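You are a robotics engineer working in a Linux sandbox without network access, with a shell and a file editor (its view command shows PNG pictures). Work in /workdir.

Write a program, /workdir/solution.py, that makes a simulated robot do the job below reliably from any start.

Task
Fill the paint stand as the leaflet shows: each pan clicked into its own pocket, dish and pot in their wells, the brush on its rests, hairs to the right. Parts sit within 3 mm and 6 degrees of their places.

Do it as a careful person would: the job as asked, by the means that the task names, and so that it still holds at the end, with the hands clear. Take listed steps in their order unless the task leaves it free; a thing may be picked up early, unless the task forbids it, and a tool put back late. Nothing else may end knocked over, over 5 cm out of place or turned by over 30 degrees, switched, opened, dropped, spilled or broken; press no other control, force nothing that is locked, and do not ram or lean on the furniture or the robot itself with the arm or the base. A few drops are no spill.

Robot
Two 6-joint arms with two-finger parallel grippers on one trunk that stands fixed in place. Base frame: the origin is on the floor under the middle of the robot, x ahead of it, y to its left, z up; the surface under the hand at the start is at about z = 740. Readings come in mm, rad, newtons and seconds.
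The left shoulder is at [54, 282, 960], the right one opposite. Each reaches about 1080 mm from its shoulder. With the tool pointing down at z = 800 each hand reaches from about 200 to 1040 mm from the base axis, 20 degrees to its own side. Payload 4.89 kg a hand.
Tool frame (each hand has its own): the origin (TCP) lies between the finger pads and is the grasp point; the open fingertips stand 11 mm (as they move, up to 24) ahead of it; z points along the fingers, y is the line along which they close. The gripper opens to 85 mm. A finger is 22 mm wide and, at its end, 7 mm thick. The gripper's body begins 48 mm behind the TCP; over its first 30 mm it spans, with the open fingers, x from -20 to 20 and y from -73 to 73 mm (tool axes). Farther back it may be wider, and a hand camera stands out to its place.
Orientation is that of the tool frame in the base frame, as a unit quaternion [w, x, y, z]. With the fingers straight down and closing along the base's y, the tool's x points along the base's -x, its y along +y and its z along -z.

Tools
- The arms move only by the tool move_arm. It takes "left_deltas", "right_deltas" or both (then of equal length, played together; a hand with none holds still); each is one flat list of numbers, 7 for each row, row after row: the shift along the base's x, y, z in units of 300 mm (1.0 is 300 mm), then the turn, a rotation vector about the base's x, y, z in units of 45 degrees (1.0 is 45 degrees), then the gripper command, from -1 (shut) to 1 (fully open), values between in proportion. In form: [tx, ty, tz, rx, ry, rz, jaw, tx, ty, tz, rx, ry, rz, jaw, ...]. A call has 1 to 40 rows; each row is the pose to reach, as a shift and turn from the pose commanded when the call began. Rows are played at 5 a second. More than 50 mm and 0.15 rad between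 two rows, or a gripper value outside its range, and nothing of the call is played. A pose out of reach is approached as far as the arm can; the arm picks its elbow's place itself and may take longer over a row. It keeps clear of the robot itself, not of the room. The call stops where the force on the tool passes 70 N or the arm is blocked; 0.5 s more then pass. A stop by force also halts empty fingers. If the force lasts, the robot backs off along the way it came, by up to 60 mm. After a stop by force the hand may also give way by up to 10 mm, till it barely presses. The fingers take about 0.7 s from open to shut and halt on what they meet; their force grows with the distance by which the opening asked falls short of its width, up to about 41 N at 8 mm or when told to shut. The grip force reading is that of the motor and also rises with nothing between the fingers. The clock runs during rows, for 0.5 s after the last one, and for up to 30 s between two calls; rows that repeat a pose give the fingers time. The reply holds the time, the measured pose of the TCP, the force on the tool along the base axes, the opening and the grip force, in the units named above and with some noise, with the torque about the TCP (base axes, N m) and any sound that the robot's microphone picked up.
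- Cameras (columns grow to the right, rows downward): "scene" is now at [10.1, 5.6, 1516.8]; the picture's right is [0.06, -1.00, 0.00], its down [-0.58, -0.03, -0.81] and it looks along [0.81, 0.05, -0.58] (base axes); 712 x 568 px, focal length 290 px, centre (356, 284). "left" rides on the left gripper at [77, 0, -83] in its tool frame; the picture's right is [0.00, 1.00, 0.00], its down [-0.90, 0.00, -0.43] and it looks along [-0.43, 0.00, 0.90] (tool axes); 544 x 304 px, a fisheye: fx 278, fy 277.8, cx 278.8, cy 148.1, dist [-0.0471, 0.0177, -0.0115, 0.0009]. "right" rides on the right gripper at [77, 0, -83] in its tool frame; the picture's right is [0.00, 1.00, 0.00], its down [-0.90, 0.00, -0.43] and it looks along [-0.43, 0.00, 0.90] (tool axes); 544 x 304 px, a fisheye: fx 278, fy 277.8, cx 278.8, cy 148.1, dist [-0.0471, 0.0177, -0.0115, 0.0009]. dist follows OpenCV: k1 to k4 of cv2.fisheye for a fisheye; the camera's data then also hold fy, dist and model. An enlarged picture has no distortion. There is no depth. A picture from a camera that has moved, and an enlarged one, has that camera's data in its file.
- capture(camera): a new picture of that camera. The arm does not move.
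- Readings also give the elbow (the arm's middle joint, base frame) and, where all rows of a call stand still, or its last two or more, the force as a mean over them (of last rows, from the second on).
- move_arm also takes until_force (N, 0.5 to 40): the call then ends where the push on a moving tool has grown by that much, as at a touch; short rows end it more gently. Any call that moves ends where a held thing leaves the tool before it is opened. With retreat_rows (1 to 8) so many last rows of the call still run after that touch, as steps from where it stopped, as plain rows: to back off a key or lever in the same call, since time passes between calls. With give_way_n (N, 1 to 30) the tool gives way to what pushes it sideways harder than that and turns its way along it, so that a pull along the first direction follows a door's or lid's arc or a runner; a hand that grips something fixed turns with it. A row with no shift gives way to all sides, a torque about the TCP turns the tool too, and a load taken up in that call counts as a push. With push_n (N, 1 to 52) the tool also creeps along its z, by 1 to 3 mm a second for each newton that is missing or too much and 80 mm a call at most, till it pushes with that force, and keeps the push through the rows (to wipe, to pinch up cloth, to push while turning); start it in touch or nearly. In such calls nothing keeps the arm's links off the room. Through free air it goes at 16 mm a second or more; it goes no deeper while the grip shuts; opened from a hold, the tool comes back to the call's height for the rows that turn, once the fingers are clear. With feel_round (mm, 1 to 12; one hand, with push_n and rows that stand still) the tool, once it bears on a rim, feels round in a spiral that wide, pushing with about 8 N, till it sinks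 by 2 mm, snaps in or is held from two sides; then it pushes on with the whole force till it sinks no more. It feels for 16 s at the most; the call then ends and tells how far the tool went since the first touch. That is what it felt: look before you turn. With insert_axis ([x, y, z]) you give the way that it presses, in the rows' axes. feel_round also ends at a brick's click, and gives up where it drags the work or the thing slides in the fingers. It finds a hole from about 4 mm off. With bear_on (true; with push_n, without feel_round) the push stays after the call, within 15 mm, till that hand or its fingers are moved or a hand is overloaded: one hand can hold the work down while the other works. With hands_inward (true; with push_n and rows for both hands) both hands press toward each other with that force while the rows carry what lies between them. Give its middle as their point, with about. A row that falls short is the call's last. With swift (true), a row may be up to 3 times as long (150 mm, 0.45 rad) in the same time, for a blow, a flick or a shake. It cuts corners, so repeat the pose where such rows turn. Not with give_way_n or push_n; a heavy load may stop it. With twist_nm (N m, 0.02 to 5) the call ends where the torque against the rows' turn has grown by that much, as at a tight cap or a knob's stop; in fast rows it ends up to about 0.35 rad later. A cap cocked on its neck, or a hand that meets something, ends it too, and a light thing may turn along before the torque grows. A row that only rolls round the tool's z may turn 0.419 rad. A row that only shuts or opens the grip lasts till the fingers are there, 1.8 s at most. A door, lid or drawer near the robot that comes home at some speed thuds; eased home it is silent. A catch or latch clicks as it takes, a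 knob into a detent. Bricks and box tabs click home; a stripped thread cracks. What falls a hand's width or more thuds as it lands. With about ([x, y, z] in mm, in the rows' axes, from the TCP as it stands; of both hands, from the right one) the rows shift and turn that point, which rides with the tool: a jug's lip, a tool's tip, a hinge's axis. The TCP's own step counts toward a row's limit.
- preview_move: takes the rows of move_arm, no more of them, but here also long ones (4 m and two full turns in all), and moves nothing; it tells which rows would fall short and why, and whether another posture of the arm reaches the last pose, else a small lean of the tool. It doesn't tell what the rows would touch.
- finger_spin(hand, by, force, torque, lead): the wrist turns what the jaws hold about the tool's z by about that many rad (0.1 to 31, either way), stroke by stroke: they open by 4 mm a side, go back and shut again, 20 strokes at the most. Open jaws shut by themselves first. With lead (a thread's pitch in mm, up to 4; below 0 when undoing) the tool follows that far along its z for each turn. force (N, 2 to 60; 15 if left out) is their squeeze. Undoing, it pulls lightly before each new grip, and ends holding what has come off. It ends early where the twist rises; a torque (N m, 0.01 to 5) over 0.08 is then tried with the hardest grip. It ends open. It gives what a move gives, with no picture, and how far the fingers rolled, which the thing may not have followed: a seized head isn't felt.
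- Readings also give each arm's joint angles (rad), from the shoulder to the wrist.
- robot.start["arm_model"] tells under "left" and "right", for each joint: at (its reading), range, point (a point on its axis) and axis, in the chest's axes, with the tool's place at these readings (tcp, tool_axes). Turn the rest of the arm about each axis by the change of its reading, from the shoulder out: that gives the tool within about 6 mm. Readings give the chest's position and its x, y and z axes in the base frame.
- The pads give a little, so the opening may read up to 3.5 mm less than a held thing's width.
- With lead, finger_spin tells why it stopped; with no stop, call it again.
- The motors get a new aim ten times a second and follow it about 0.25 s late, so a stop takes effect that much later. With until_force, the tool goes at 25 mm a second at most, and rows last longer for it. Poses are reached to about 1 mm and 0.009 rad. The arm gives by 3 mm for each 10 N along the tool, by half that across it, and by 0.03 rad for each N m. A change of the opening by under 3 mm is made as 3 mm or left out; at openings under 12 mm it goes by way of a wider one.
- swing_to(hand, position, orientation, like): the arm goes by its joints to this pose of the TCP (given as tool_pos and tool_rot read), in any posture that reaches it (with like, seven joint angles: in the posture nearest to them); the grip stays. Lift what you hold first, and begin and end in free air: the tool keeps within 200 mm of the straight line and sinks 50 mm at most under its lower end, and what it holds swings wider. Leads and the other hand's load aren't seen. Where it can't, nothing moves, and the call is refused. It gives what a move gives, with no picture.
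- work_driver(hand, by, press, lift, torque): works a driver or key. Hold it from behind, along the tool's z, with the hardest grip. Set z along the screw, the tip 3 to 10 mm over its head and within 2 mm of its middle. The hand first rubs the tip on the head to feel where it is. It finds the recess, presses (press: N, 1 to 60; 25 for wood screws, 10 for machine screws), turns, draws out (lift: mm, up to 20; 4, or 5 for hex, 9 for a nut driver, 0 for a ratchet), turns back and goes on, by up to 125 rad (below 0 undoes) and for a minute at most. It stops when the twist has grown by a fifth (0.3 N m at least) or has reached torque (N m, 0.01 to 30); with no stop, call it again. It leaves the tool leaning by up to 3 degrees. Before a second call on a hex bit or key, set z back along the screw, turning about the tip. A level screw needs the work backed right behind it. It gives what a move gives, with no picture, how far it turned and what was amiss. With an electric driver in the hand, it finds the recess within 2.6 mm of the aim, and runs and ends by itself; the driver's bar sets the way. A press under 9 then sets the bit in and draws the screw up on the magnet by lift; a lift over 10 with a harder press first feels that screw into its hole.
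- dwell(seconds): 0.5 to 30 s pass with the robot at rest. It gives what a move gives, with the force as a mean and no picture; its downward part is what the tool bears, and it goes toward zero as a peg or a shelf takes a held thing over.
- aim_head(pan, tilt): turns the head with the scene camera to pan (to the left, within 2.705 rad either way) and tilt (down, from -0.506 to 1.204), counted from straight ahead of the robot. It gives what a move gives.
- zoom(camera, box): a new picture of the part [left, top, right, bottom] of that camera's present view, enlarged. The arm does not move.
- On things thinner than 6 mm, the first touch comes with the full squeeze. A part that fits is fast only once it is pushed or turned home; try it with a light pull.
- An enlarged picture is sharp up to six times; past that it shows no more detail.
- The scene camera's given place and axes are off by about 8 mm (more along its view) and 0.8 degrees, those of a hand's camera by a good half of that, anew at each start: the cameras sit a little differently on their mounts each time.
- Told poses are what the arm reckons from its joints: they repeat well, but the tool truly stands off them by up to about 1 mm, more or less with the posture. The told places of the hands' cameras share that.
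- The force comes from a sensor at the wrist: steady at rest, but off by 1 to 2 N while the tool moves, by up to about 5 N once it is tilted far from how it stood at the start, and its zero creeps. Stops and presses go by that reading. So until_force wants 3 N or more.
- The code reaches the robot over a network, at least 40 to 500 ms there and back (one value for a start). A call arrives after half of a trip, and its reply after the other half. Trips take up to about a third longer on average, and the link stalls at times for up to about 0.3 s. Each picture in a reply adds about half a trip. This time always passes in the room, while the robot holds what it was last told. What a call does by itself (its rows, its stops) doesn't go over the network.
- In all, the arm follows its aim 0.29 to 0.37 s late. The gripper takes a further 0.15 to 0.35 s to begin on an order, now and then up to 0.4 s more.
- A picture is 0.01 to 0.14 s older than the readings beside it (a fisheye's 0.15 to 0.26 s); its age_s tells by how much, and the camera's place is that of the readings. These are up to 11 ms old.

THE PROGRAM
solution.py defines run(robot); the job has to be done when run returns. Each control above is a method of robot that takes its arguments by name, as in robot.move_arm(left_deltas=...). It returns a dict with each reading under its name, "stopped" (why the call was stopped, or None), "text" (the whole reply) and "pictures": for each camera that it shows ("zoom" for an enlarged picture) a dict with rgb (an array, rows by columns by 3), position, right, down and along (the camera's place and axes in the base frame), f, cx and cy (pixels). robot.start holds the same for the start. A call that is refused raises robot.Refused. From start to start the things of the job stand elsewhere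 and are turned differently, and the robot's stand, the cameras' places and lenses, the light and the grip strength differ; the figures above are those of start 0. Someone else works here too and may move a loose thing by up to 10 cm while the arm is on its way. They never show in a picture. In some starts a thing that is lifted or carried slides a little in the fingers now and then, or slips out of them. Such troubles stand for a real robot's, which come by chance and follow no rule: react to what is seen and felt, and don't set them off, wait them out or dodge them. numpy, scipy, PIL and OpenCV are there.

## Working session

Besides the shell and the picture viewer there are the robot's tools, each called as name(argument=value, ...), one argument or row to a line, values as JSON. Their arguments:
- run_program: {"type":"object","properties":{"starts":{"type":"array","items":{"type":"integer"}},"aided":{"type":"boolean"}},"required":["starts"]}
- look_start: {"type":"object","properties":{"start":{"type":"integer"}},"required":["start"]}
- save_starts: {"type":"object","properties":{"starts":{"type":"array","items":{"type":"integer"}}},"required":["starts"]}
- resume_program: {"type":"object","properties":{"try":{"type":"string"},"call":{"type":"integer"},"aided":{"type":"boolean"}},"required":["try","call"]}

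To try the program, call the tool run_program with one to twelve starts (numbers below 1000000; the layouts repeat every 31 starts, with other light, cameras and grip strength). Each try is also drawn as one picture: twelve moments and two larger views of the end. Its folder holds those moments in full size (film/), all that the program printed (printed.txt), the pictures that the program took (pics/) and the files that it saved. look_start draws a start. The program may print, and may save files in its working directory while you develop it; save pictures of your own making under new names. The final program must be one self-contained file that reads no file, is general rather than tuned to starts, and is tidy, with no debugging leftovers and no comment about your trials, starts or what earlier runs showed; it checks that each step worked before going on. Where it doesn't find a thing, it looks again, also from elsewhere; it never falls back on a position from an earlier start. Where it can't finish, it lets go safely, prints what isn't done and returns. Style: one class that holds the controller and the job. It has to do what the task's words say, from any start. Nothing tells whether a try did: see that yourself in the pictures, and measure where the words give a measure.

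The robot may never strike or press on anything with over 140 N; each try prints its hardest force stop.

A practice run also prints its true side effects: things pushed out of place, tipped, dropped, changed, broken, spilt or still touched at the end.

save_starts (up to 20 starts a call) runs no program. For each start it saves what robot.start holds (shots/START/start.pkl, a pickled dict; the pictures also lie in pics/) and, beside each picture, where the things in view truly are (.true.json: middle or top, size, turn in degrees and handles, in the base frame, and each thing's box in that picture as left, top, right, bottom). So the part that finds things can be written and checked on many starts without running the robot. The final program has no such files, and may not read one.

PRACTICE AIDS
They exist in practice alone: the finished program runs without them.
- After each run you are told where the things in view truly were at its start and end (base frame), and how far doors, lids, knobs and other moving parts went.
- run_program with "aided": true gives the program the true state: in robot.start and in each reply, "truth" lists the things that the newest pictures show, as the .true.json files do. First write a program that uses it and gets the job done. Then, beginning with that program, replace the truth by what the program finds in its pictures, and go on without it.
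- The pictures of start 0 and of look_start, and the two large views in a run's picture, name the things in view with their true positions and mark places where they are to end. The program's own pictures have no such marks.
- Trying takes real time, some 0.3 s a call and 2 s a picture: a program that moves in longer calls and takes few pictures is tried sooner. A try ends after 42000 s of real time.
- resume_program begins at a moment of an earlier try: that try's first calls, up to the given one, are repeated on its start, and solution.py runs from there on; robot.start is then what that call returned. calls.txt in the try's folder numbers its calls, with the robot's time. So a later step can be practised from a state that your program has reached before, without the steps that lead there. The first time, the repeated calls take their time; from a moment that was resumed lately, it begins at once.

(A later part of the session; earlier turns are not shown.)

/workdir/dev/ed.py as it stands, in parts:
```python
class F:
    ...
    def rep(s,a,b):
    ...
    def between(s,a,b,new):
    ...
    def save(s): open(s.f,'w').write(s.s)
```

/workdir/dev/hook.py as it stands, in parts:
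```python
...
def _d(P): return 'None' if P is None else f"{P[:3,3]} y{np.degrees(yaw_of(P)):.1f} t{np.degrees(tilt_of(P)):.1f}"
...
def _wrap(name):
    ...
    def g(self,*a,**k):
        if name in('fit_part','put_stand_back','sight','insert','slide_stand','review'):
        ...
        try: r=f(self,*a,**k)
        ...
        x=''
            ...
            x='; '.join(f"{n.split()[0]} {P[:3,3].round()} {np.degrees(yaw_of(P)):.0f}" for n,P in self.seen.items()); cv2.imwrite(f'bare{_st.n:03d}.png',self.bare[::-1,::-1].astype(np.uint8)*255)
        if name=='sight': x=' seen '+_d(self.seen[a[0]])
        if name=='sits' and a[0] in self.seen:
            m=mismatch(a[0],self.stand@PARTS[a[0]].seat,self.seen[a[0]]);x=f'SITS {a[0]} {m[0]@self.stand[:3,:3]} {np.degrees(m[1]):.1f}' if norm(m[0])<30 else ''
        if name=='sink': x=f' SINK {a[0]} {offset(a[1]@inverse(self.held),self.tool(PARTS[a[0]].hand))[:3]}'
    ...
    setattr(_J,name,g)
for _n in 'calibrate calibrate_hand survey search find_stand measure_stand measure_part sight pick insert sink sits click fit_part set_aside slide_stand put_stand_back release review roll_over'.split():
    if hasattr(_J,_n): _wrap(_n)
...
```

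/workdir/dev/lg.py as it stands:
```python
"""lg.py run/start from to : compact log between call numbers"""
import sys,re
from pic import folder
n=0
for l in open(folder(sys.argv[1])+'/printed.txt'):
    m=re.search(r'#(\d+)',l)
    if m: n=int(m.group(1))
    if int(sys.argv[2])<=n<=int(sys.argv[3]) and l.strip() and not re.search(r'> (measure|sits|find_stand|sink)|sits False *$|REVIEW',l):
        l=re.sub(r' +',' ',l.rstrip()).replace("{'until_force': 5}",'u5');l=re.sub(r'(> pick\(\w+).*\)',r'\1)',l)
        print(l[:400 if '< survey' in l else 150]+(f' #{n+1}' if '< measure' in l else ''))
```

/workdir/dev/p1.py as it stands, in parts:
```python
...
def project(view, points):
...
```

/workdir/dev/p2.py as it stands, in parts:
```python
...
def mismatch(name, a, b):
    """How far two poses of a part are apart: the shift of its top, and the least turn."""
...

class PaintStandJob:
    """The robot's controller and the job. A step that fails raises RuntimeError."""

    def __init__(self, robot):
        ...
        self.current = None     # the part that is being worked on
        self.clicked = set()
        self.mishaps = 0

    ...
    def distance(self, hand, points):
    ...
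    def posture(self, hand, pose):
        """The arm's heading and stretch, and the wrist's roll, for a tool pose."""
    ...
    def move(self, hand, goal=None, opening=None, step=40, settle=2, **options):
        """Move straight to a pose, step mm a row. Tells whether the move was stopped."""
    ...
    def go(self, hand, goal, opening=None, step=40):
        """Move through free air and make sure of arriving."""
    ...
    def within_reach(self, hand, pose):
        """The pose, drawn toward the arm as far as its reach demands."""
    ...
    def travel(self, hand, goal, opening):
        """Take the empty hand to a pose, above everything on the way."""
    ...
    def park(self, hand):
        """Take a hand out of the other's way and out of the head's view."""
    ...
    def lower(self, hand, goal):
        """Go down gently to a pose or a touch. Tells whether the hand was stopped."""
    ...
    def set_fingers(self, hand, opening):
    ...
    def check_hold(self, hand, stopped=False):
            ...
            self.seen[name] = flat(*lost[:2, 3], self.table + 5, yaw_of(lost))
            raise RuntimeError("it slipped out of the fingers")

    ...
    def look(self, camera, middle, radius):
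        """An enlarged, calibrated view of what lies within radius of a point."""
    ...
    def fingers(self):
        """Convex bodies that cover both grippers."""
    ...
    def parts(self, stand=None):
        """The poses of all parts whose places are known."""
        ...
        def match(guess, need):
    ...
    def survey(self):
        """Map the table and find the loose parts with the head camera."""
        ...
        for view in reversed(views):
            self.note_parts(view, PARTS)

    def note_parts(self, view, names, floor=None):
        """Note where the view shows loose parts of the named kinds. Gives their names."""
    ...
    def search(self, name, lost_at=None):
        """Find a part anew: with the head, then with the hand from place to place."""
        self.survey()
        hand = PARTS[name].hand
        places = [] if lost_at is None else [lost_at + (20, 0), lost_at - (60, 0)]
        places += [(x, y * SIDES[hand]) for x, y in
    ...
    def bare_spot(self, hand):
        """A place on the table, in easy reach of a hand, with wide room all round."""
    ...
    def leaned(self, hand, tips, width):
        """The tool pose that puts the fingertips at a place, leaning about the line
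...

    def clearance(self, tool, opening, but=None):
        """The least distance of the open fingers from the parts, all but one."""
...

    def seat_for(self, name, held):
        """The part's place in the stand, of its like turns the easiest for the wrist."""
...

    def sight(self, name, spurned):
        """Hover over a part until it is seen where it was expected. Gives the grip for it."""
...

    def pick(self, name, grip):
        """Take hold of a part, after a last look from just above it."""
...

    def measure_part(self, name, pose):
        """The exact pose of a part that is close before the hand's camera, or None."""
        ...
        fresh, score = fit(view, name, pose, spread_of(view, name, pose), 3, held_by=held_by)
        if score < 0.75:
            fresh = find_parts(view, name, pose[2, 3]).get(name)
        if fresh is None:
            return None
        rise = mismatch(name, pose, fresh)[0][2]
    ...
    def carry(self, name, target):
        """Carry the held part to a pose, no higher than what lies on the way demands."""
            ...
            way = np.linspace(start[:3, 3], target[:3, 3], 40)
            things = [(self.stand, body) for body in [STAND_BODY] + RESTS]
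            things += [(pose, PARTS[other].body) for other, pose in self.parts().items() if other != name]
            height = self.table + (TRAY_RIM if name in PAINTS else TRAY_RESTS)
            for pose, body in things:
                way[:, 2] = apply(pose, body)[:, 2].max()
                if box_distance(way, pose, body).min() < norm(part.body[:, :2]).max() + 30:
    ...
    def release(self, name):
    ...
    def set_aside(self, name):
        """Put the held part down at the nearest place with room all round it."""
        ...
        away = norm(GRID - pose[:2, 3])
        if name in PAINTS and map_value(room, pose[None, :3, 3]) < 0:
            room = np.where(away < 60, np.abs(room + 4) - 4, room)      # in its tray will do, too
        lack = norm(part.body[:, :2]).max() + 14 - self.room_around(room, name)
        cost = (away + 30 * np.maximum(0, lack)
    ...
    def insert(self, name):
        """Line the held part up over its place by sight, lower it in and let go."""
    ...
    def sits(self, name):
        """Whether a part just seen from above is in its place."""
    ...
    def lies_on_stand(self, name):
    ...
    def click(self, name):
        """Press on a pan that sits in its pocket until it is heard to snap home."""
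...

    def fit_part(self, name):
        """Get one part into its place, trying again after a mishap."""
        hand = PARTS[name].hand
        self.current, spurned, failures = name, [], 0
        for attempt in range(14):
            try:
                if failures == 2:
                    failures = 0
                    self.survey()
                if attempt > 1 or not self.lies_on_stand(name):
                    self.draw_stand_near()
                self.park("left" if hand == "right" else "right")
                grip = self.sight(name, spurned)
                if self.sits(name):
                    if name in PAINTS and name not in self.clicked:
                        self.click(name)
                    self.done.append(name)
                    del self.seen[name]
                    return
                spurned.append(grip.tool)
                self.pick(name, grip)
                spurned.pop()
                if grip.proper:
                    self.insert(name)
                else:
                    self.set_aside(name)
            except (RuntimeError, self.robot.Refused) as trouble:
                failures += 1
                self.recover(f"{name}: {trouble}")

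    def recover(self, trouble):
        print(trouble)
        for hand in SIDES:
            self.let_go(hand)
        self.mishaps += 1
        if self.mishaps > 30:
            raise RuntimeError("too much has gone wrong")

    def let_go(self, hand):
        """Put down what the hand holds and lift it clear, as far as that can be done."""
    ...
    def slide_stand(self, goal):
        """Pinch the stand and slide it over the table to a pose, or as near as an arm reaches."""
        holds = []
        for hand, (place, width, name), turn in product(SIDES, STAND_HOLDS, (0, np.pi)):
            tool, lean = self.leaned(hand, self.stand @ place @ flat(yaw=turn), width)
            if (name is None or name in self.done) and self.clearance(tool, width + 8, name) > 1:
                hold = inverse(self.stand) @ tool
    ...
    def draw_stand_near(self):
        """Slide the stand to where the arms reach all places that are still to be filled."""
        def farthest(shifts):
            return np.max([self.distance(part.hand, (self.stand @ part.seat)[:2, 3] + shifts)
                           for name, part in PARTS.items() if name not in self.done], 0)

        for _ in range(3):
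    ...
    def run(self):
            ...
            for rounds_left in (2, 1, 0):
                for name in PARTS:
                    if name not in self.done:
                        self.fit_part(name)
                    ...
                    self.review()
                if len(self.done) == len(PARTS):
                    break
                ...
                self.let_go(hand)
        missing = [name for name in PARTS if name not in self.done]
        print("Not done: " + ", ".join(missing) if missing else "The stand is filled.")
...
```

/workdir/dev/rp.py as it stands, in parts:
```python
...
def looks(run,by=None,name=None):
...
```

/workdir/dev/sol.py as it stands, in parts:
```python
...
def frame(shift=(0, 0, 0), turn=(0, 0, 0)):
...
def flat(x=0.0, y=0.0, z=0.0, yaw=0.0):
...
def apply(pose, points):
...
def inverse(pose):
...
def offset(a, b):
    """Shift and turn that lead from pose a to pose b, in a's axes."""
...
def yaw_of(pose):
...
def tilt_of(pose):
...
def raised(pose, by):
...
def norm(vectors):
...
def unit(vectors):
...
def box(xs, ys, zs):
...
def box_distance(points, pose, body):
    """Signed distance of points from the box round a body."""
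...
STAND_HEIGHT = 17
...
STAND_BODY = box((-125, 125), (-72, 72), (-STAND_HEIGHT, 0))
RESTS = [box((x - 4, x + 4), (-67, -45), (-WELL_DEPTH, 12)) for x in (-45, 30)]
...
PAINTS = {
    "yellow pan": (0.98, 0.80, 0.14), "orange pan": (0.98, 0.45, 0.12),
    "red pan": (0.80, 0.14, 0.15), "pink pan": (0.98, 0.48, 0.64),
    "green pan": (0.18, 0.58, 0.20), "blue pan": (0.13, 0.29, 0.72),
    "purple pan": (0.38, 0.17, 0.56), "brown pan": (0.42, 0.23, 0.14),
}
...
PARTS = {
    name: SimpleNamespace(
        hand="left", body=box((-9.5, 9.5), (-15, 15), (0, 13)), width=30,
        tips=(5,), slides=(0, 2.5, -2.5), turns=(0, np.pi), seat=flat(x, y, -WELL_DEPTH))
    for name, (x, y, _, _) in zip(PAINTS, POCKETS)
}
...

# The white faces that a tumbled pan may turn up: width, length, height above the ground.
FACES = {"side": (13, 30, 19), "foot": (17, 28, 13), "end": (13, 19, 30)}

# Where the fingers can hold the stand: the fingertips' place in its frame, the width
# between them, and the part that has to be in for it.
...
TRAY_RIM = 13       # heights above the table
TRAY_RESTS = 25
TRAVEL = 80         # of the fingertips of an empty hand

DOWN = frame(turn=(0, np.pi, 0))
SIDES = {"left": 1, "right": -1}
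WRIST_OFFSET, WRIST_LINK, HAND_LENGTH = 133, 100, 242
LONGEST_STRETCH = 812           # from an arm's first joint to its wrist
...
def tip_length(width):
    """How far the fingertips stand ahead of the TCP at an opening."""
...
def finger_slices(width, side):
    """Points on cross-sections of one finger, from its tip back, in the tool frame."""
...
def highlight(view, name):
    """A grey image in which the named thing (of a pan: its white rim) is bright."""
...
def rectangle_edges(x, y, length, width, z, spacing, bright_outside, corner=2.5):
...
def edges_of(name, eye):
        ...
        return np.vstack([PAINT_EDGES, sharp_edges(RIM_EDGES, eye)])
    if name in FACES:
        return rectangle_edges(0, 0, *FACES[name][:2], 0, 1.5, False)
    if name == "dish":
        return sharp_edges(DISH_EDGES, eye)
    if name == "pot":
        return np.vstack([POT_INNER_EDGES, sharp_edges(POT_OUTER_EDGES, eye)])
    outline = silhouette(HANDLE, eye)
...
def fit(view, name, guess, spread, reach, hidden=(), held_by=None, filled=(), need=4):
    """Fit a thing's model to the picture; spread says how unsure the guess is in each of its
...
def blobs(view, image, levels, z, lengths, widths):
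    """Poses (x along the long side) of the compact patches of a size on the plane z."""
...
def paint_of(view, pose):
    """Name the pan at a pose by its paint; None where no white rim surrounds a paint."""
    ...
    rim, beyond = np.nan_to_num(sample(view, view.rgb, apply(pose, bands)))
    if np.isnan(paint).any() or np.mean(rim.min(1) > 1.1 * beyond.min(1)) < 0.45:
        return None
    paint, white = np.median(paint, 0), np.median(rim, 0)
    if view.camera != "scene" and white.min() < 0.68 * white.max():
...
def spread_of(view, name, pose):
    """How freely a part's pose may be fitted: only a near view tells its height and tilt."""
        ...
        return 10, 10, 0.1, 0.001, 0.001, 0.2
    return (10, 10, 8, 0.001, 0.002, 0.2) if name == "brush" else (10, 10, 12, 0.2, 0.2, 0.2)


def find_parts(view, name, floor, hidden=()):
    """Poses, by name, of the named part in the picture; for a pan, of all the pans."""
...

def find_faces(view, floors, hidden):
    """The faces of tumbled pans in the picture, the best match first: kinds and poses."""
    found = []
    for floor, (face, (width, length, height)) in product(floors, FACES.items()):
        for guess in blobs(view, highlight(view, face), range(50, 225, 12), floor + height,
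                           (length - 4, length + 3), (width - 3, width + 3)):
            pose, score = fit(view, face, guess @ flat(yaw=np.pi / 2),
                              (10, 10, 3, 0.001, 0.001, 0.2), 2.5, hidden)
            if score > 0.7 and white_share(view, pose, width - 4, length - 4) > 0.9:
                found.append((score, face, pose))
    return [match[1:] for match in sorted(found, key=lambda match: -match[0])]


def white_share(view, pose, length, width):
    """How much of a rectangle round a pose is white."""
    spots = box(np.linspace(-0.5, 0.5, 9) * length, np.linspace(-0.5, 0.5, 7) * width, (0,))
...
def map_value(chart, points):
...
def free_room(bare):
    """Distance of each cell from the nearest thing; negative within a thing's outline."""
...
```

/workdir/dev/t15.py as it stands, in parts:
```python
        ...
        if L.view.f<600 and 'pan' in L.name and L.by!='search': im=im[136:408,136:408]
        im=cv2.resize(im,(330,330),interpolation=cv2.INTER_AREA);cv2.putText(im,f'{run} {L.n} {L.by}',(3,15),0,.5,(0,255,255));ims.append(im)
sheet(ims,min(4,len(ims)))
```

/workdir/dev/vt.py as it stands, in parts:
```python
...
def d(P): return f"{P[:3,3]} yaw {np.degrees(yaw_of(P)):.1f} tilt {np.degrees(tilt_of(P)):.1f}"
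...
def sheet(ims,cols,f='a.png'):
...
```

```bash
cd /workdir/dev && cp p1.py p1_v18.py && cp p2.py p2_v18.py && python3 - <<'E'
from ed import F
f=F('p1.py')
f.between("# The white faces that a tumbled pan","# Where the fingers can hold the stand",'''# A tumbled pan is a nameless white block, called after the face that it turns up.
FACES = {"side": (13, 30, 19), "foot": (19, 30, 13), "end": (13, 19, 30)}
PARTS.update({
    face: SimpleNamespace(
        hand="left", body=box((-x / 2, x / 2), (-y / 2, y / 2), (0, z)), width=y,
        tips=(z - 9,), slides=(0,), turns=(0, np.pi), seat=flat())
    for face, (x, y, z) in FACES.items()})
PANS = [*PAINTS, *FACES]
ORDER = [*PAINTS, "dish", "pot", "brush"]

''')
f.rep("""        return rectangle_edges(0, 0, *FACES[name][:2], 0, 1.5, False)
""","""        chamfers = (2, 2, 0) if name == "foot" else 0
        return rectangle_edges(0, 0, *np.subtract(FACES[name], chamfers), 1.5, False)
""")
f.rep("""    if np.isnan(paint).any() or np.mean(rim.min(1) > 1.1 * beyond.min(1)) < 0.45:
        return None
""","""    if (np.mean(paint.min(1) < 0.8 * paint.max(1)) < 0.8
            or np.mean(rim.min(1) > 1.1 * beyond.min(1)) < 0.45):
        return None
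""")
f.rep("paint, white = np.median(paint, 0), np.median(rim, 0)","paint, white = np.nanmedian(paint, 0), np.median(rim, 0)")
f.rep("""    return (10, 10, 8, 0.001, 0.002, 0.2) if name == "brush" else (10, 10, 12, 0.2, 0.2, 0.2)
""","""    if name in FACES:
        return 10, 10, 3, 0.001, 0.001, 0.2
    return (10, 10, 8, 0.001, 0.002, 0.2) if name == "brush" else (10, 10, 12, 0.2, 0.2, 0.2)
""")
f.between("def find_faces(","def white_share",'''def find_faces(view, floors, hidden):
    """The tumbled pans in the picture, the best match first: upturned faces and poses."""
    found = []
    for floor, (face, (width, length, height)) in product(floors, FACES.items()):
        for blob in blobs(view, highlight(view, face), range(50, 225, 12), floor + height,
                          (length - 5, length + 3), (width - 4, width + 3)):
            guess = blob @ flat(z=-height, yaw=np.pi / 2)
            pose, score = fit(view, face, guess, spread_of(view, face, guess), 2.5, hidden)
            steep = unit(view.pose[:3, 3] - blob[:3, 3])[2] > 0.75      # else it may be a wall
            if score > 0.7 and steep and white_share(view, blob, width - 6, length - 6) > 0.9:
                found.append((score - 0.01 * abs(pose[2, 3] - floor), face, pose))
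    return [match[1:] for match in sorted(found, key=lambda match: -match[0])]


''')
f=F('p2.py')
f.rep("self.note_parts(view, PARTS)","self.note_parts(view, ORDER)")
f.rep("""            return np.max([self.distance(part.hand, (self.stand @ part.seat)[:2, 3] + shifts)
                           for name, part in PARTS.items() if name not in self.done], 0)
""","""            parts = [PARTS[name] for name in ORDER if name not in self.done]
            return np.max([self.distance(part.hand, (self.stand @ part.seat)[:2, 3] + shifts)
                           for part in parts], 0)
""")
f.rep("                for name in PARTS:\n","                for name in ORDER:\n")
f.rep("len(self.done) == len(PARTS)","len(self.done) == len(ORDER)")
f.rep("[name for name in PARTS if name not in self.done]","[name for name in ORDER if name not in self.done]")
f.rep("        self.clicked = set()\n","        self.spurned = []       # grips on it that have failed\n        self.clicked = set()\n")
f.between("    def clearance(self","    def seat_for(self",'''    def obstacles(self, but=None, stand=True):
        """Poses and bodies of the stand and of all parts but one."""
        return ([(raised(self.stand, -2), body) for body in [STAND_BODY] + RESTS if stand]
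                + [(pose, PARTS[name].body) for name, pose in self.parts().items() if name != but])

    def plan_grip(self, name):
        """The best grip on a part. Only a proper one will do to put it in;
        any other serves to move it to where it can be gripped properly."""
        part, pose = PARTS[name], self.seen[name]
        top = part.body[:, 2].max()
        base = flat(*apply(pose, (0, 0, top)) - (0, 0, top), yaw_of(pose))
        ways = [(flat(slide, 0, tips, turn), part.width,
                 0.1 * abs(slide - part.slides[0]) + 0.2 * abs(tips - part.tips[0]), True)
                for turn, slide, tips in
                product(part.turns if name == "pot" else (0, np.pi), part.slides, part.tips)]
        if name in PANS:
            ways += [(flat(yaw=k * np.pi / 2) @ flat(slide * (1, 1.7)[k % 2], 0, top - depth),
                      np.ptp(part.body[:, 1 - k % 2]), 22 - depth + 0.1 * abs(slide), False)
                     for k, slide, depth in product(range(4), (0, 5, -5, 9, -9), (9, 3.5))]
        room, obstacles = free_room(self.bare), self.obstacles(name)
        grips = []
        for place, width, cost, proper in ways:
            hold = base @ place
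            tool, lean = self.leaned(part.hand, hold, width)
            opening = width + (6 if name in PANS else 11)
            gap = clearance(tool, opening, obstacles)
            if name != "brush" and hold[2, 3] < self.table + TRAY_RIM - 1:
                ends = np.vstack([finger_slices(opening, side)[0] for side in (-1, 1)])
                gap = min(gap, rim_distance(map_value(room, apply(tool, ends))).min())
            held = inverse(tool) @ base
            roll = max(abs(self.posture(part.hand, end).roll)
                       for end in (tool, self.seat_for(name, held) @ inverse(held)))
            failures = sum(norm(offset(tool, other)[:3]) < 3 and abs(tool[:3, 1] @ other[:3, 1]) > 0.95
                           for other in self.spurned)
            cost += 40 * lean + 12 * max(0, 1.5 - gap) + roll + 200 * max(0, roll - 2.7) + 25 * failures
            grips.append(SimpleNamespace(tool=tool, width=width, opening=opening, cost=cost,
                                         proper=proper and lean == 0 and tilt_of(pose) < 0.12))
        best = min(grips, key=lambda grip: grip.cost)
        if np.isinf(best.cost):
            raise RuntimeError("it lies out of reach")
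        return best

''')
f.rep('''class PaintStandJob:''','''def clearance(tool, opening, obstacles):
    """The least distance of the open fingers from some bodies."""
    points = apply(tool, np.vstack(finger_slices(opening, -1) + finger_slices(opening, 1)))
    return min((box_distance(points, pose, body).min() for pose, body in obstacles), default=99)


class PaintStandJob:''')
f.rep("""        holds = []
        for hand, (place""","""        holds, parts = [], self.obstacles(stand=False)
        for hand, (place""")
f.rep("""            if (name is None or name in self.done) and self.clearance(tool, width + 8, name) > 1:""","""            if (name is None or name in self.done) and clearance(tool, width + 8, parts) > 1:""")
f.rep("""            things = [(self.stand, body) for body in [STAND_BODY] + RESTS]
            things += [(pose, PARTS[other].body) for other, pose in self.parts().items() if other != name]
            height = self.table + (TRAY_RIM if name in PAINTS else TRAY_RESTS)
            for pose, body in things:
""","""            height = self.table + (STAND_HEIGHT if name in PANS else TRAY_RESTS)
            for pose, body in self.obstacles(name):
""")
f.rep("""        if name in PAINTS and map_value(room, pose[None, :3, 3]) < 0:
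            room = np.where(away < 60, np.abs(room + 4) - 4, room)      # in its tray will do, too
""","""        if name in PANS and map_value(room, pose[None, :3, 3]) < 0:
            room = np.where(away < 60, rim_distance(room), room)        # in its tray will do, too
""")
f.between("    def sight(self","    def pick(self",'''    def hover(self, name):
        """Take the hand to where it has a part before its camera, and forget the part's pose.
        Gives that pose."""
        hand, grip = PARTS[name].hand, self.plan_grip(name)
        above = raised(grip.tool, max(45, self.table + TRAVEL + 20 - grip.tool[2, 3]))
        self.travel(hand, self.within_reach(hand, above), grip.opening)
        return self.seen.pop(name)

    def sight(self, name):
        """Hover over a part until it is seen where it was expected."""
        part = PARTS[name]
        if name not in self.seen:
            self.search(name)
        for _ in range(7):
            expected = self.hover(name)
            for radius in (norm(part.body[:, :2]).max() + 40, 170):
                view = self.look(part.hand, expected[:3, 3], radius)
                if name in self.note_parts(view, [name], expected[2, 3]):
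                    shift, turn = mismatch(name, expected, self.seen[name])
                    if norm(shift) < 12 and turn < 0.25:
                        return
                    break
            if name not in self.seen and not self.roll_over(name, view):
                self.search(name, expected[:2, 3])
        raise RuntimeError("it is not where it was seen")

    def note_face(self, view):
        """Note where the view shows a tumbled pan. Gives the face that it turns up, or None."""
        others = [(pose, PARTS[name].body) for name, pose in self.parts().items()
                  if name in self.done or name not in PANS]
        for face, pose in find_faces(view, (self.table + 2, self.table + 15), self.fingers()):
            top = apply(pose, (0, 0, FACES[face][2]))
            if all(box_distance(top, *other) > 5 for other in others):
                self.seen[face] = pose
                return face
        return None

    def roll_over(self, name, view):
        """If the view shows a tumbled pan, roll it by a quarter turn on a bare spot.
        It always rolls the same way, so that it stands after three turns at most."""
        hand = PARTS[name].hand
        face = self.note_face(view) if name in PAINTS else None
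        for _ in range(2):
            face = face and self.note_face(self.look(hand, self.hover(face)[:3, 3], 110))
        if face is None:
            return False
        if self.pick(face):
            spot = self.bare_spot(hand)
            self.carry(face, raised(spot, 30) @ flat(yaw=yaw_of(DOWN @ self.held)))
            leaning = spot @ frame(turn=(0, ROLLING_LEAN, 0)) @ flat(z=tip_length(30)) @ DOWN
            self.go(hand, raised(leaning, 35))
            self.check_hold(hand, self.lower(hand, leaning))
            self.release(face)
            self.seen[face] = spot
        else:
            self.set_aside(face)
        self.seen[name] = self.seen.pop(face)
        return True

''')
f.between("    def pick(self","    def measure_part(",'''    def pick(self, name):
        """Take hold of a part, after a last look from just above it. Tells whether the grip
        is a proper one."""
        part, pose, grip = PARTS[name], self.seen[name], self.plan_grip(name)
        hand = part.hand
        depth = apply(pose, part.body)[:, 2].max() - (grip.tool[2, 3] - tip_length(grip.width))
        self.spurned.append(grip.tool)
        self.travel(hand, raised(grip.tool, depth + 8), grip.opening)
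        fresh = self.measure_part(name, pose)
        if fresh is None:
            raise RuntimeError("it is gone")
        self.seen[name] = fresh
        shift, turn = mismatch(name, pose, fresh)
        if norm(shift[:2]) > 3.5 or turn > 0.1 + tilt_of(pose) / 2:
            raise RuntimeError("it has moved")
        # A brush that lies aslant looks higher than it is.
        excess = max(0, fresh[2, 3] - self.table - 26) if name == "brush" else 0
        tool = flat(*shift) @ grip.tool
        if self.lower(hand, raised(tool, -excess)):
            if self.tool(hand)[2, 3] - tool[2, 3] > depth - 3:
                raise RuntimeError("the fingers met something")
            self.move(hand, raised(self.tool(hand), 1))
        if abs(self.set_fingers(hand, 0) - grip.width) > 4:
            self.set_fingers(hand, grip.opening)
            raise RuntimeError("the fingers missed it")
        self.spurned.pop()
        self.holding, self.held = name, inverse(self.tool(hand)) @ raised(fresh, -excess)
        self.held[1, 3] = 0
        return grip.proper

''')
f.rep("""        if score < 0.75:
            fresh = find_parts(view, name, pose[2, 3]).get(name)
        if fresh is None:
""","""        if name in FACES:
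            return fresh if score > 0.4 else None
        if score < 0.75:
            fresh = find_parts(view, name, pose[2, 3]).get(name)
        if fresh is None:
""")
f.between("    def fit_part(self","    def let_go(self",'''    def fit_part(self, name):
        """Get one part into its place, trying again after a mishap."""
        self.current, self.spurned, self.searches, failures = name, [], 0, 0
        for attempt in range(14):
            try:
                if failures == 2:
                    failures = 0
                    self.survey()
                if attempt > 1 or not self.lies_on_stand(name):
                    self.draw_stand_near()
                self.park("left" if PARTS[name].hand == "right" else "right")
                self.sight(name)
                if self.sits(name):
                    if name in PAINTS and name not in self.clicked:
                        self.click(name)
                    self.done.append(name)
                    del self.seen[name]
                    return
                if self.pick(name):
                    self.insert(name)
                else:
                    self.set_aside(name)
            except (RuntimeError, self.robot.Refused) as trouble:
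                failures += 1
                self.recover(f"{name}: {trouble}")
                if name not in self.seen and self.searches > 2:
                    return

    def recover(self, trouble):
        print(trouble)
        for hand in SIDES:
            self.let_go(hand)
        self.seen = {name: pose for name, pose in self.seen.items() if name in ORDER}
        self.mishaps += 1
        if self.mishaps > 30:
            raise RuntimeError("too much has gone wrong")

''')
f.rep("        self.clicked = set()\n","        self.searches = 0       # how often it had to be searched for\n        self.clicked = set()\n")
f.rep("""        self.survey()
        hand = PARTS[name].hand
        places""","""        self.searches += 1
        self.survey()
        hand = PARTS[name].hand
        places""")
f=F('p1.py')
f.s=f.s.rstrip('\n')+'''


def rim_distance(room):
    """Distance from a tray's rim, within the tray as well as outside."""
    return np.abs(room + 4) - 4
''';f.save()
f.rep("DOWN = frame(turn=(0, np.pi, 0))\n","DOWN = frame(turn=(0, np.pi, 0))\nROLLING_LEAN = np.radians(66)   # let go at this lean, a pan falls on its next face\n")
f=F('hook.py')
f.rep("        if name=='sight': x=' seen '+_d(self.seen[a[0]])\n","        if name=='sight': x=' seen '+_d(self.seen[a[0]])\n        if name=='note_face' and r: x=_d(self.seen[r])\n")
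f.rep("review roll_over","review roll_over note_face")
E
cat > t17.py <<'E'
"""compare pan detection old/new on logged looks"""
from rp import *
import rp,sys
old={};exec(open('p1_v18.py').read(),old)
n=0
for run in sys.argv[1:]:
    for L in looks(run,['sight','survey','<listcomp>']):
        if L.n>260 or (L.camera!='scene' and L.n%3 and L.n!=128): continue
        H=L.job.fingers();z=744 if L.camera=='scene' else 748
        A=old['find_parts'](L.view,'red pan',z,H);n+=len(A)
        for k,P in A.items():
            if paint_of(L.view,P)!=k: print(run,L.n,L.camera,'lost',k,d(P))
print(n)
E
python3 t17.py 18/23 17/13 17/14 17/15 17/16 17/17 17/18 17/19 17/20 17/21 15/5 15/6 15/7 15/8 | tail -20; sed -i 's/SEED=1/SEED=2/' inj.py; ./build.sh dev inj.py; python3 -m pyflakes sol.py
```

```text
17/13 40 scene lost pink pan [ 950.11 -346.36  744.  ] yaw -98.2 tilt 0.0
17/13 46 scene lost pink pan [ 950.1  -346.31  744.  ] yaw -98.2 tilt 0.0
17/17 10 scene lost pink pan [ 936.27 -347.6   744.  ] yaw -96.7 tilt 0.0
17/18 10 scene lost pink pan [ 891.28 -270.09  744.  ] yaw -94.2 tilt 0.0
17/20 8 scene lost pink pan [ 941.26 -309.37  744.  ] yaw -95.6 tilt 0.0
17/20 10 scene lost pink pan [ 942.01 -310.01  744.  ] yaw -97.5 tilt 0.0
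17/20 38 scene lost pink pan [ 915.57 -289.93  744.  ] yaw -94.6 tilt 0.0
17/20 40 scene lost pink pan [ 914.52 -289.77  744.  ] yaw -96.5 tilt 0.0
17/20 44 scene lost pink pan [ 915.5  -289.94  744.  ] yaw -94.6 tilt 0.0
17/20 59 scene lost pink pan [1119.63 -264.3   744.  ] yaw 179.0 tilt 0.0
17/20 78 scene lost pink pan [ 915.58 -289.93  744.  ] yaw -94.6 tilt 0.0
17/20 80 scene lost pink pan [1108.46  -56.96  744.  ] yaw -100.3 tilt 0.0
17/21 40 scene lost pink pan [ 888.81 -222.49  744.  ] yaw -89.1 tilt 0.0
17/21 46 scene lost pink pan [ 888.95 -222.45  744.  ] yaw -88.5 tilt 0.0
17/21 67 scene lost pink pan [ 888.84 -222.48  744.  ] yaw -88.9 tilt 0.0
17/21 160 scene lost pink pan [ 888.84 -222.47  744.  ] yaw -88.6 tilt 0.0
15/6 46 scene lost pink pan [ 910.01 -321.93  744.  ] yaw -98.3 tilt 0.0
15/7 10 scene lost pink pan [ 970.3  -376.75  744.  ] yaw -96.9 tilt 0.0
15/7 38 scene lost pink pan [ 953.29 -352.55  744.  ] yaw -91.6 tilt 0.0
1382
1464 ../solution.py
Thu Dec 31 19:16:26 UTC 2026
python3.13: No module named pyflakes
```

```bash
cd /workdir/dev && python3 - <<'E'
from rp import *
for L in looks('18/23',['sight']):
    if L.n==128: print([(f,d(P)) for f,P in find_faces(L.view,(742,757),L.job.fingers())],list(find_parts(L.view,'red pan',740)))
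for L in looks('18/24',['sight','roll_over']):
    if L.n in(332,341,1032,1035): print(L.n,[(f,d(P)) for f,P in find_faces(L.view,(742,755),L.job.fingers())][:2],{n:d(P) for n,P in find_parts(L.view,'red pan',755).items() if 'brown' in n})
E
```

```text
[] ['purple pan']
332 [] {}
341 [('end', '[745.48 249.33 762.27] yaw -97.4 tilt 0.0')] {}
1032 [('end', '[786.53 182.24 744.68] yaw 137.6 tilt 0.0')] {}
1035 [] {}
```

run_program(
  starts=[26,27,28],
)

```text
start 26: the program ran to its end; ended at 1570 s after 1013 calls; force stops 0; side effects: none; picture: runs/019_start26/film.png
truly, at the start (base frame, mm): wooden paint stand middle [867.0, 58.0, 754.0], turned -13.0 degrees; enamel mixing dish middle [866.0, -245.0, 753.0], turned -76.0 degrees; enamel water pot middle [888.0, -342.0, 770.0], turned -80.0 degrees; red mop brush middle [766.0, -314.0, 759.0], turned -80.0 degrees; yellow paint pan middle [838.0, 232.0, 750.0], turned -87.0 degrees; orange paint pan middle [767.0, 327.0, 750.0], turned 119.0 degrees; red paint pan middle [901.0, 294.0, 750.0], turned -84.0 degrees; pink paint pan middle [772.0, 228.0, 750.0], turned -85.0 degrees; green paint pan middle [833.0, 372.0, 750.0], turned -170.0 degrees; blue paint pan middle [886.0, 224.0, 750.0], turned -119.0 degrees; purple paint pan middle [816.0, 285.0, 750.0], turned -175.0 degrees; brown paint pan middle [921.0, 345.0, 750.0], turned 54.0 degrees; paint pan tray middle [835.0, 290.0, 746.0], turned -87.0 degrees; yellow t-shirt middle [829.0, 612.0, 778.0], its own corners (two of the hem, then the upper outer ends) [[772.0, 616.0, 745.0], [810.0, 610.0, 745.0], [854.0, 516.0, 745.0], [782.0, 691.0, 745.0]], the middle of its top edge [924.0, 605.0, 745.0], 20% lying open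; plywood shirt bin middle [830.0, 605.0, 765.0], turned -90.0 degrees; water pot tray middle [840.0, -300.0, 750.0], turned -80.0 degrees
truly, at the end (base frame, mm): wooden paint stand middle [867.0, 53.0, 754.0], turned -13.0 degrees; enamel mixing dish middle [901.0, 63.0, 761.0], turned -13.0 degrees; enamel water pot middle [966.0, 65.0, 778.0], turned -79.0 degrees; red mop brush middle [856.0, -1.0, 767.0], turned -13.0 degrees; yellow paint pan middle [775.0, 119.0, 759.0], turned -13.0 degrees; orange paint pan middle [801.0, 113.0, 759.0], turned 167.0 degrees; red paint pan middle [826.0, 107.0, 759.0], turned -13.0 degrees; pink paint pan middle [590.0, 280.0, 749.0], turned 0.0 degrees; green paint pan middle [763.0, 66.0, 759.0], turned 167.0 degrees; blue paint pan middle [789.0, 60.0, 759.0], turned 167.0 degrees; purple paint pan middle [814.0, 54.0, 759.0], turned 167.0 degrees; brown paint pan middle [696.0, 223.0, 746.0], turned 37.0 degrees; yellow t-shirt middle [829.0, 612.0, 778.0], its own corners (two of the hem, then the upper outer ends) [[772.0, 616.0, 745.0], [810.0, 610.0, 745.0], [854.0, 516.0, 745.0], [782.0, 691.0, 745.0]], the middle of its top edge [924.0, 605.0, 745.0], 20% lying open; water pot tray middle [840.0, -300.0, 750.0], turned -80.0 degrees; paint pan tray middle [835.0, 290.0, 746.0], turned -87.0 degrees; plywood shirt bin middle [830.0, 605.0, 765.0], turned -90.0 degrees

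start 27: the program ran to its end; ended at 1191 s after 803 calls; force stops 0; side effects: none; picture: runs/019_start27/film.png
truly, at the start (base frame, mm): wooden paint stand middle [900.0, -25.0, 754.0], turned -67.0 degrees; enamel mixing dish middle [885.0, -290.0, 753.0], turned -92.0 degrees; enamel water pot middle [880.0, -390.0, 770.0], turned -96.0 degrees; red mop brush middle [770.0, -331.0, 759.0], turned -96.0 degrees; yellow paint pan middle [858.0, 174.0, 750.0], turned -46.0 degrees; orange paint pan middle [775.0, 297.0, 750.0], turned -85.0 degrees; red paint pan middle [908.0, 242.0, 750.0], turned -86.0 degrees; pink paint pan middle [777.0, 181.0, 750.0], turned -87.0 degrees; green paint pan middle [841.0, 298.0, 750.0], turned -82.0 degrees; blue paint pan middle [931.0, 163.0, 750.0], turned 129.0 degrees; purple paint pan middle [776.0, 239.0, 750.0], turned -95.0 degrees; brown paint pan middle [932.0, 324.0, 750.0], turned 111.0 degrees; water pot tray middle [845.0, -337.0, 750.0], turned -96.0 degrees; paint pan tray middle [842.0, 240.0, 746.0], turned -89.0 degrees
truly, at the end (base frame, mm): wooden paint stand middle [757.0, -42.0, 754.0], turned -68.0 degrees; enamel mixing dish middle [782.0, -62.0, 761.0], turned -68.0 degrees; enamel water pot middle [945.0, -194.0, 763.0], turned 131.0 degrees; red mop brush middle [706.0, -65.0, 767.0], turned -68.0 degrees; yellow paint pan middle [757.0, 71.0, 759.0], turned -68.0 degrees; orange paint pan middle [765.0, 119.0, 749.0], turned -62.0 degrees; red paint pan middle [777.0, 23.0, 759.0], turned -68.0 degrees; pink paint pan middle [923.0, 118.0, 746.0], turned -157.0 degrees; green paint pan middle [707.0, 50.0, 759.0], turned -68.0 degrees; blue paint pan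 middle [850.0, 169.0, 753.0], turned 73.0 degrees; purple paint pan middle [727.0, 2.0, 759.0], turned 113.0 degrees; brown paint pan middle [737.0, -22.0, 759.0], turned 112.0 degrees; yellow t-shirt middle [829.0, 562.0, 778.0], its own corners (two of the hem, then the upper outer ends) [[772.0, 566.0, 745.0], [810.0, 560.0, 745.0], [854.0, 466.0, 745.0], [782.0, 641.0, 745.0]], the middle of its top edge [924.0, 555.0, 745.0], 20% lying open; plywood shirt bin middle [830.0, 555.0, 765.0], turned -90.0 degrees; water pot tray middle [845.0, -337.0, 750.0], turned -96.0 degrees

start 28: the program ran to its end; ended at 797 s after 450 calls; force stops 0; side effects: none; picture: runs/019_start28/film.png
truly, at the start (base frame, mm): wooden paint stand middle [836.0, 27.0, 754.0], turned 139.0 degrees; enamel mixing dish middle [870.0, -219.0, 753.0], turned -96.0 degrees; enamel water pot middle [858.0, -318.0, 770.0], turned -100.0 degrees; red mop brush middle [753.0, -251.0, 759.0], turned -100.0 degrees; yellow paint pan middle [844.0, 270.0, 750.0], turned -92.0 degrees; orange paint pan middle [779.0, 348.0, 750.0], turned -86.0 degrees; red paint pan middle [911.0, 290.0, 750.0], turned -87.0 degrees; pink paint pan middle [820.0, 210.0, 750.0], turned 95.0 degrees; green paint pan middle [867.0, 374.0, 750.0], turned 175.0 degrees; blue paint pan middle [911.0, 232.0, 750.0], turned -85.0 degrees; purple paint pan middle [779.0, 290.0, 750.0], turned -96.0 degrees; brown paint pan middle [924.0, 364.0, 750.0], turned -143.0 degrees; water pot tray middle [827.0, -262.0, 750.0], turned -100.0 degrees; paint pan tray middle [845.0, 290.0, 746.0], turned -90.0 degrees
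truly, at the end (base frame, mm): wooden paint stand middle [833.0, 28.0, 754.0], turned 139.0 degrees; enamel mixing dish middle [801.0, 35.0, 761.0], turned -41.0 degrees; enamel water pot middle [739.0, 64.0, 778.0], turned -68.0 degrees; red mop brush middle [869.0, 71.0, 767.0], turned 139.0 degrees; yellow paint pan middle [882.0, -73.0, 759.0], turned 138.0 degrees; orange paint pan middle [863.0, -56.0, 759.0], turned 139.0 degrees; red paint pan middle [843.0, -39.0, 759.0], turned -41.0 degrees; pink paint pan middle [824.0, -21.0, 759.0], turned 139.0 degrees; green paint pan middle [918.0, -32.0, 759.0], turned 139.0 degrees; blue paint pan middle [898.0, -15.0, 759.0], turned -41.0 degrees; purple paint pan middle [879.0, 2.0, 759.0], turned 139.0 degrees; brown paint pan middle [859.0, 19.0, 759.0], turned 139.0 degrees; yellow t-shirt middle [829.0, 612.0, 778.0], its own corners (two of the hem, then the upper outer ends) [[772.0, 616.0, 745.0], [810.0, 610.0, 745.0], [854.0, 516.0, 745.0], [782.0, 691.0, 745.0]], the middle of its top edge [924.0, 605.0, 745.0], 20% lying open; water pot tray middle [827.0, -262.0, 750.0], turned -100.0 degrees; plywood shirt bin middle [830.0, 605.0, 765.0], turned -90.0 degrees
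```

```bash
cd /workdir/dev && ./sm.sh 19 | sed 's/it slipped out of the fingers/slip/; s/  TROUBLE //; s/ pan:/:/; s/the fingers //' | tr '\n' '|' | sed 's/|==/\n==/g'
```

```text
== 019_start26|clicks ['40', '40', '30', '30', '30', '30'] feel 0 aside [('green', '#286'), ('purple', '#364'), ('brown', '#403'), ('foot', '#515'), ('pot', '#639')] search [('pink', '#190'), ('pink', '#227'), ('pink', '#253'), ('brown', '#444'), ('brown', '#463'), ('brown', '#495'), ('brown', '#526'), ('brown', '#561'), ('pink', '#740'), ('pink', '#758'), ('pink', '#784'), ('brown', '#802'), ('brown', '#821'), ('brown', '#847'), ('pink', '#879'), ('pink', '#903'), ('pink', '#919'), ('brown', '#943'), ('brown', '#962'), ('brown', '#988')] slides 2|#102 orange: slip|  .< sits False SITS orange pan [ 5.36 25.23  4.85] 2.7|#143 red: slip|#181 pink: slip|#220 pink: it is not to be seen|#253 pink: it is not to be seen|#280 pink: it is not to be seen|#354 purple: slip|#421 brown: slip|#435 brown: it has moved|#462 brown: it has moved|#486 brown: slip|  ...< roll_over True|  ...< roll_over True|#585 brown: it is not to be seen|#598 dish: slip|#631 pot: slip|  .< sits False SITS pot [0.94 1.   3.09] 7.9|#677 brush: slip|#758 pink: it is not to be seen|#777 pink: it is not to be seen|#802 pink: it is not to be seen|#821 brown: it is not to be seen|#840 brown: it is not to be seen|#865 brown: it is not to be seen|#903 pink: it is not to be seen|#943 pink: it is not to be seen|#962 brown: it is not to be seen|#981 brown: it is not to be seen|#1006 brown: it is not to be seen|  Not done: pink pan, brown pan|  review  n 18
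== 019_start27|clicks ['30', '40', '40', '40', '40'] feel 1 aside [('blue', '#352'), ('brown', '#477')] search [('orange', '#105'), ('orange', '#136'), ('orange', '#154'), ('red', '#187'), ('pink', '#238'), ('pink', '#269'), ('pink', '#287'), ('blue', '#374'), ('blue', '#405'), ('blue', '#423'), ('pot', '#560'), ('pot', '#591'), ('pot', '#609'), ('orange', '#728'), ('orange', '#746'), ('orange', '#772')] slides 3|#101 orange: slip|#129 orange: it is not to be seen|#154 orange: it is not to be seen|#173 orange: it is not to be seen|#183 red: slip|#231 pink: slip|#262 pink: it is not to be seen|#287 pink: it is not to be seen|#306 pink: it is not to be seen|#316 green: slip|#370 blue: slip|#398 blue: it is not to be seen|#423 blue: it is not to be seen|#442 blue: it is not to be seen|  purple pan score 0.38 #454|#522 dish: slip|#557 pot: slip|#584 pot: it is not to be seen|#609 pot: it is not to be seen|#628 pot: it is not to be seen|#638 brush: slip|#746 orange: it is not to be seen|#765 orange: it is not to be seen|#790 orange: it is not to be seen|#790 pink: it lies out of reach|#790 pink: it lies out of reach|#797 pink: it lies out of reach|#797 pink: it lies out of reach|#803 pink: it lies out of reach|#803 pink: it lies out of reach dev: too many troubles|  review dis:1.00/1.7/0.0 n 7
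== 019_start28|clicks ['30', '40', '30', '30', '40', '30', '30', '40'] feel 0 aside [('orange', '#112'), ('green', '#200')] search [('pot', '#347'), ('brush', '#387')] slides 2|#102 orange: slip|#344 pot: slip|#383 brush: slip|  The stand is filled.|  review dis:1.00/1.7/0.2 n 11|
```

```bash
cd /workdir/dev && sed -i 's/white_share(view, blob, width - 6, length - 6)/white_share(view, blob, length - 6, width - 6)/' p1.py && cat > t18.py <<'E'
from rp import *
import sys
T={'19/26':[(185,280,(590,280,750)),(560,585,(696,223,747))],'19/27':[(103,173,(765,119,750)),(233,306,(923,118,747)),(372,442,(850,169,753)),(558,628,(945,-194,763))],'18/23':[(127,140,(590,279,750))],'18/24':[(331,342,(743,226,748)),(1030,1036,(780,181,767))]}
ims=[]
for run,cs in T.items():
    Ls=list(looks(run,['sight','search','roll_over']))
    for a,b,p in cs:
        out=[];k=0
        for L in Ls:
            if not a<=L.n<=min(b,a+40): continue
            u=project(L.view,np.array(p,float))
            F=find_faces(L.view,(742,755),L.job.fingers())
            inview=(u>20).all() and (u<524).all()
            if F or inview: out.append(f"{L.n}:"+(f"{F[0][0]}{(F[0][1][:3,3]-p).round().astype(int).tolist()}" if F else '-'))
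            if inview and k<2 and run[:2]=='19':
                k+=1;r=int(L.view.f*(55 if p[1]<0 else 35)/norm(L.view.pose[:3,3]-p));im=cv2.resize(cv2.getRectSubPix(L.view.rgb,(2*r,2*r),tuple(map(float,u))),(220,220))[...,::-1].astype(np.uint8).copy();cv2.putText(im,f'{run} {L.n}',(3,15),0,.5,(0,255,255));ims.append(im)
        print(run,p,' '.join(out).replace(', ',','))
sheet(ims,6)
E
python3 t18.py; python3 lg.py 19/26 421 436 | cut -c1-130;  python3 lg.py 19/26 472 562 | grep -v -E "survey|find_stand|> note_face"| cut -c1-110
```

```text
19/26 (590, 280, 750) 185:foot[150,-160,-7] 188:foot[150,-158,-2] 190:foot[150,-159,-3] 200:foot[151,-161,-8] 202:foot[150,-162,-8] 206:- 210:foot[150,-159,-4] 213:foot[151,-162,-8] 215:foot[150,-159,-3]
19/26 (696, 223, 747) 560:side[-107,56,-6] 561:side[-107,56,-5] 571:side[-107,56,-5] 573:side[-108,56,-5] 575:foot[-1,0,-5] 577:side[-107,56,-5]
19/27 (765, 119, 750) 104:- 105:foot[-7,0,15] 115:foot[-1,8,-8] 117:foot[-6,6,5] 119:end[-3,32,5] 121:- 123:- 125:foot[-2,1,5]
19/27 (923, 118, 747) 235:foot[-91,-27,-4] 238:foot[-91,-28,-5] 248:foot[-91,-28,-5] 250:foot[-91,-28,-5] 252:- 258:foot[-91,-28,-5]
19/27 (850, 169, 753) 373:foot[-17,-79,-12] 374:foot[-18,-79,-11] 384:foot[-17,-79,-11] 386:foot[-18,-79,-11] 388:side[0,-1,-11] 390:- 392:- 394:foot[-18,-79,-11]
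19/27 (945, -194, 763) 560:- 570:- 572:- 574:- 580:foot[-113,284,-21]
18/23 (590, 279, 750) 127:side[1,0,-9] 128:side[1,0,-9] 138:side[1,0,-8] 140:side[1,0,-9]
18/24 (743, 226, 748) 331:foot[-2,-6,2] 332:foot[-1,-4,-2] 337:foot[0,0,-4] 339:foot[0,0,-3] 341:foot[0,0,-5]
18/24 (780, 181, 767) 1031:- 1032:end[7,1,-22] 1035:end[6,-4,-23]
TROUBLE #421 brown pan: it slipped out of the fingers
.> sight(brown pan) #422 t691.8
..> roll_over(brown pan, view) #425 t695.7
...> note_face(view) #425 t695.7
...< note_face foot [744.24 129.09 755.98] y105.0 t0.0
...> note_face(view) #428 t699.8
...< note_face foot [740.52 121.92 747.07] y105.4 t0.0
...> note_face(view) #430 t701.7
...< note_face foot [813.81 146.95 741.67] y-101.3 t0.0
...> pick(foot) #430 t701.7
....< measure_part [813.26 143.12 746.3 ] y-101.3 t0.0 delta [ 3.86 0.21 4.62 0. -0.03 0.02] #435
TROUBLE #435 brown pan: it has moved
.> survey() #436 t713.5
..< find_stand stand [687.83 -18.44 757.28] y-12.9 t0.1
.< survey dish [ 863. -233. 744.] -167; pot [ 888. -343. 744.] 161; brush [ 766. -314. 759.] -80
...> roll_over(brown pan, view) #473 t759.6
....< note_face foot [813.44 147.99 742.3 ] y-101.5 t0.0
....< note_face foot [812.19 147.66 745.94] y-100.8 t0.0
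....< note_face foot [813.83 144.43 746.02] y-101.3 t0.0
....> pick(foot) #478 t767.8
.....< measure_part [813.06 142.95 746.97] y-101.3 t0.0 delta [ 1.61 -0.46 0.95 0. -0.02 -0. ] #480
..... #481 left u5 [813.6, 142.9, 774.5] F [0.1, -0.3, 1.0] w 35.6
....< pick True
INJECT foot
TROUBLE #486 brown pan: it slipped out of the fingers
.> sight(brown pan) #495 t790.9
..> search(brown pan) #495 t790.9
...> roll_over(brown pan, view) #503 t800.5
...< roll_over False
...> roll_over(brown pan, view) #505 t803.2
...< roll_over False
...> roll_over(brown pan, view) #507 t806.5
....< note_face foot [740.11 117.67 742.3 ] y106.1 t0.0
....< note_face foot [740.81 118.73 741.31] y105.2 t0.0
....< note_face foot [740.36 118.41 742.42] y105.5 t0.0
....> pick(foot) #511 t811.5
.....< measure_part [741.27 118.81 739.89] y105.6 t0.1 delta [ 0.14 -0.99 -2.53 0.03 0. 0.03] #513
..... #514 left u5 [741.5, 118.9, 767.5] F [-0.6, -0.8, 0.9] w 25.5
....< pick False
....> set_aside(foot) #515 t819.5
..... #519 left u5 [712.6, 103.4, 767.7] F [-0.3, -0.6, 1.0] w 18.7 STOP
.....> release(foot) #520 t830.0
...< roll_over True
..> roll_over(brown pan, view) #526 t839.7
..< roll_over False
..> search(brown pan, [712.32 103.49]) #526 t839.7
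...> roll_over(brown pan, view) #536 t852.2
....< note_face foot [695.17 221.07 742.3 ] y-143.0 t0.0
...< roll_over False
...> roll_over(brown pan, view) #541 t859.3
....< note_face foot [703.55 103.32 755.3 ] y102.5 t0.0
....< note_face foot [711.21 105.18 747.03] y105.4 t0.0
....< note_face foot [711.44 105.21 746.82] y105.4 t0.0
....> pick(foot) #545 t865.5
.....< measure_part [710.88 106.81 746.79] y105.2 t0.0 delta [ 1.69 0.12 -0.02 0. -0.02 -0.18] #547
..... #548 left u5 [711.3, 106.3, 774.3] F [-0.6, -1.2, 0.9] w 35.9
....< pick True
.... #554 left u5 [611.5, 280.2, 766.3] F [-1.8, -1.9, 4.8] w 28.1 STOP
....> release(foot) #555 t888.0
...< roll_over True
..> roll_over(brown pan, view) #561 t897.0
..< roll_over False
..> search(brown pan, [590. 280.]) #561 t897.0
```

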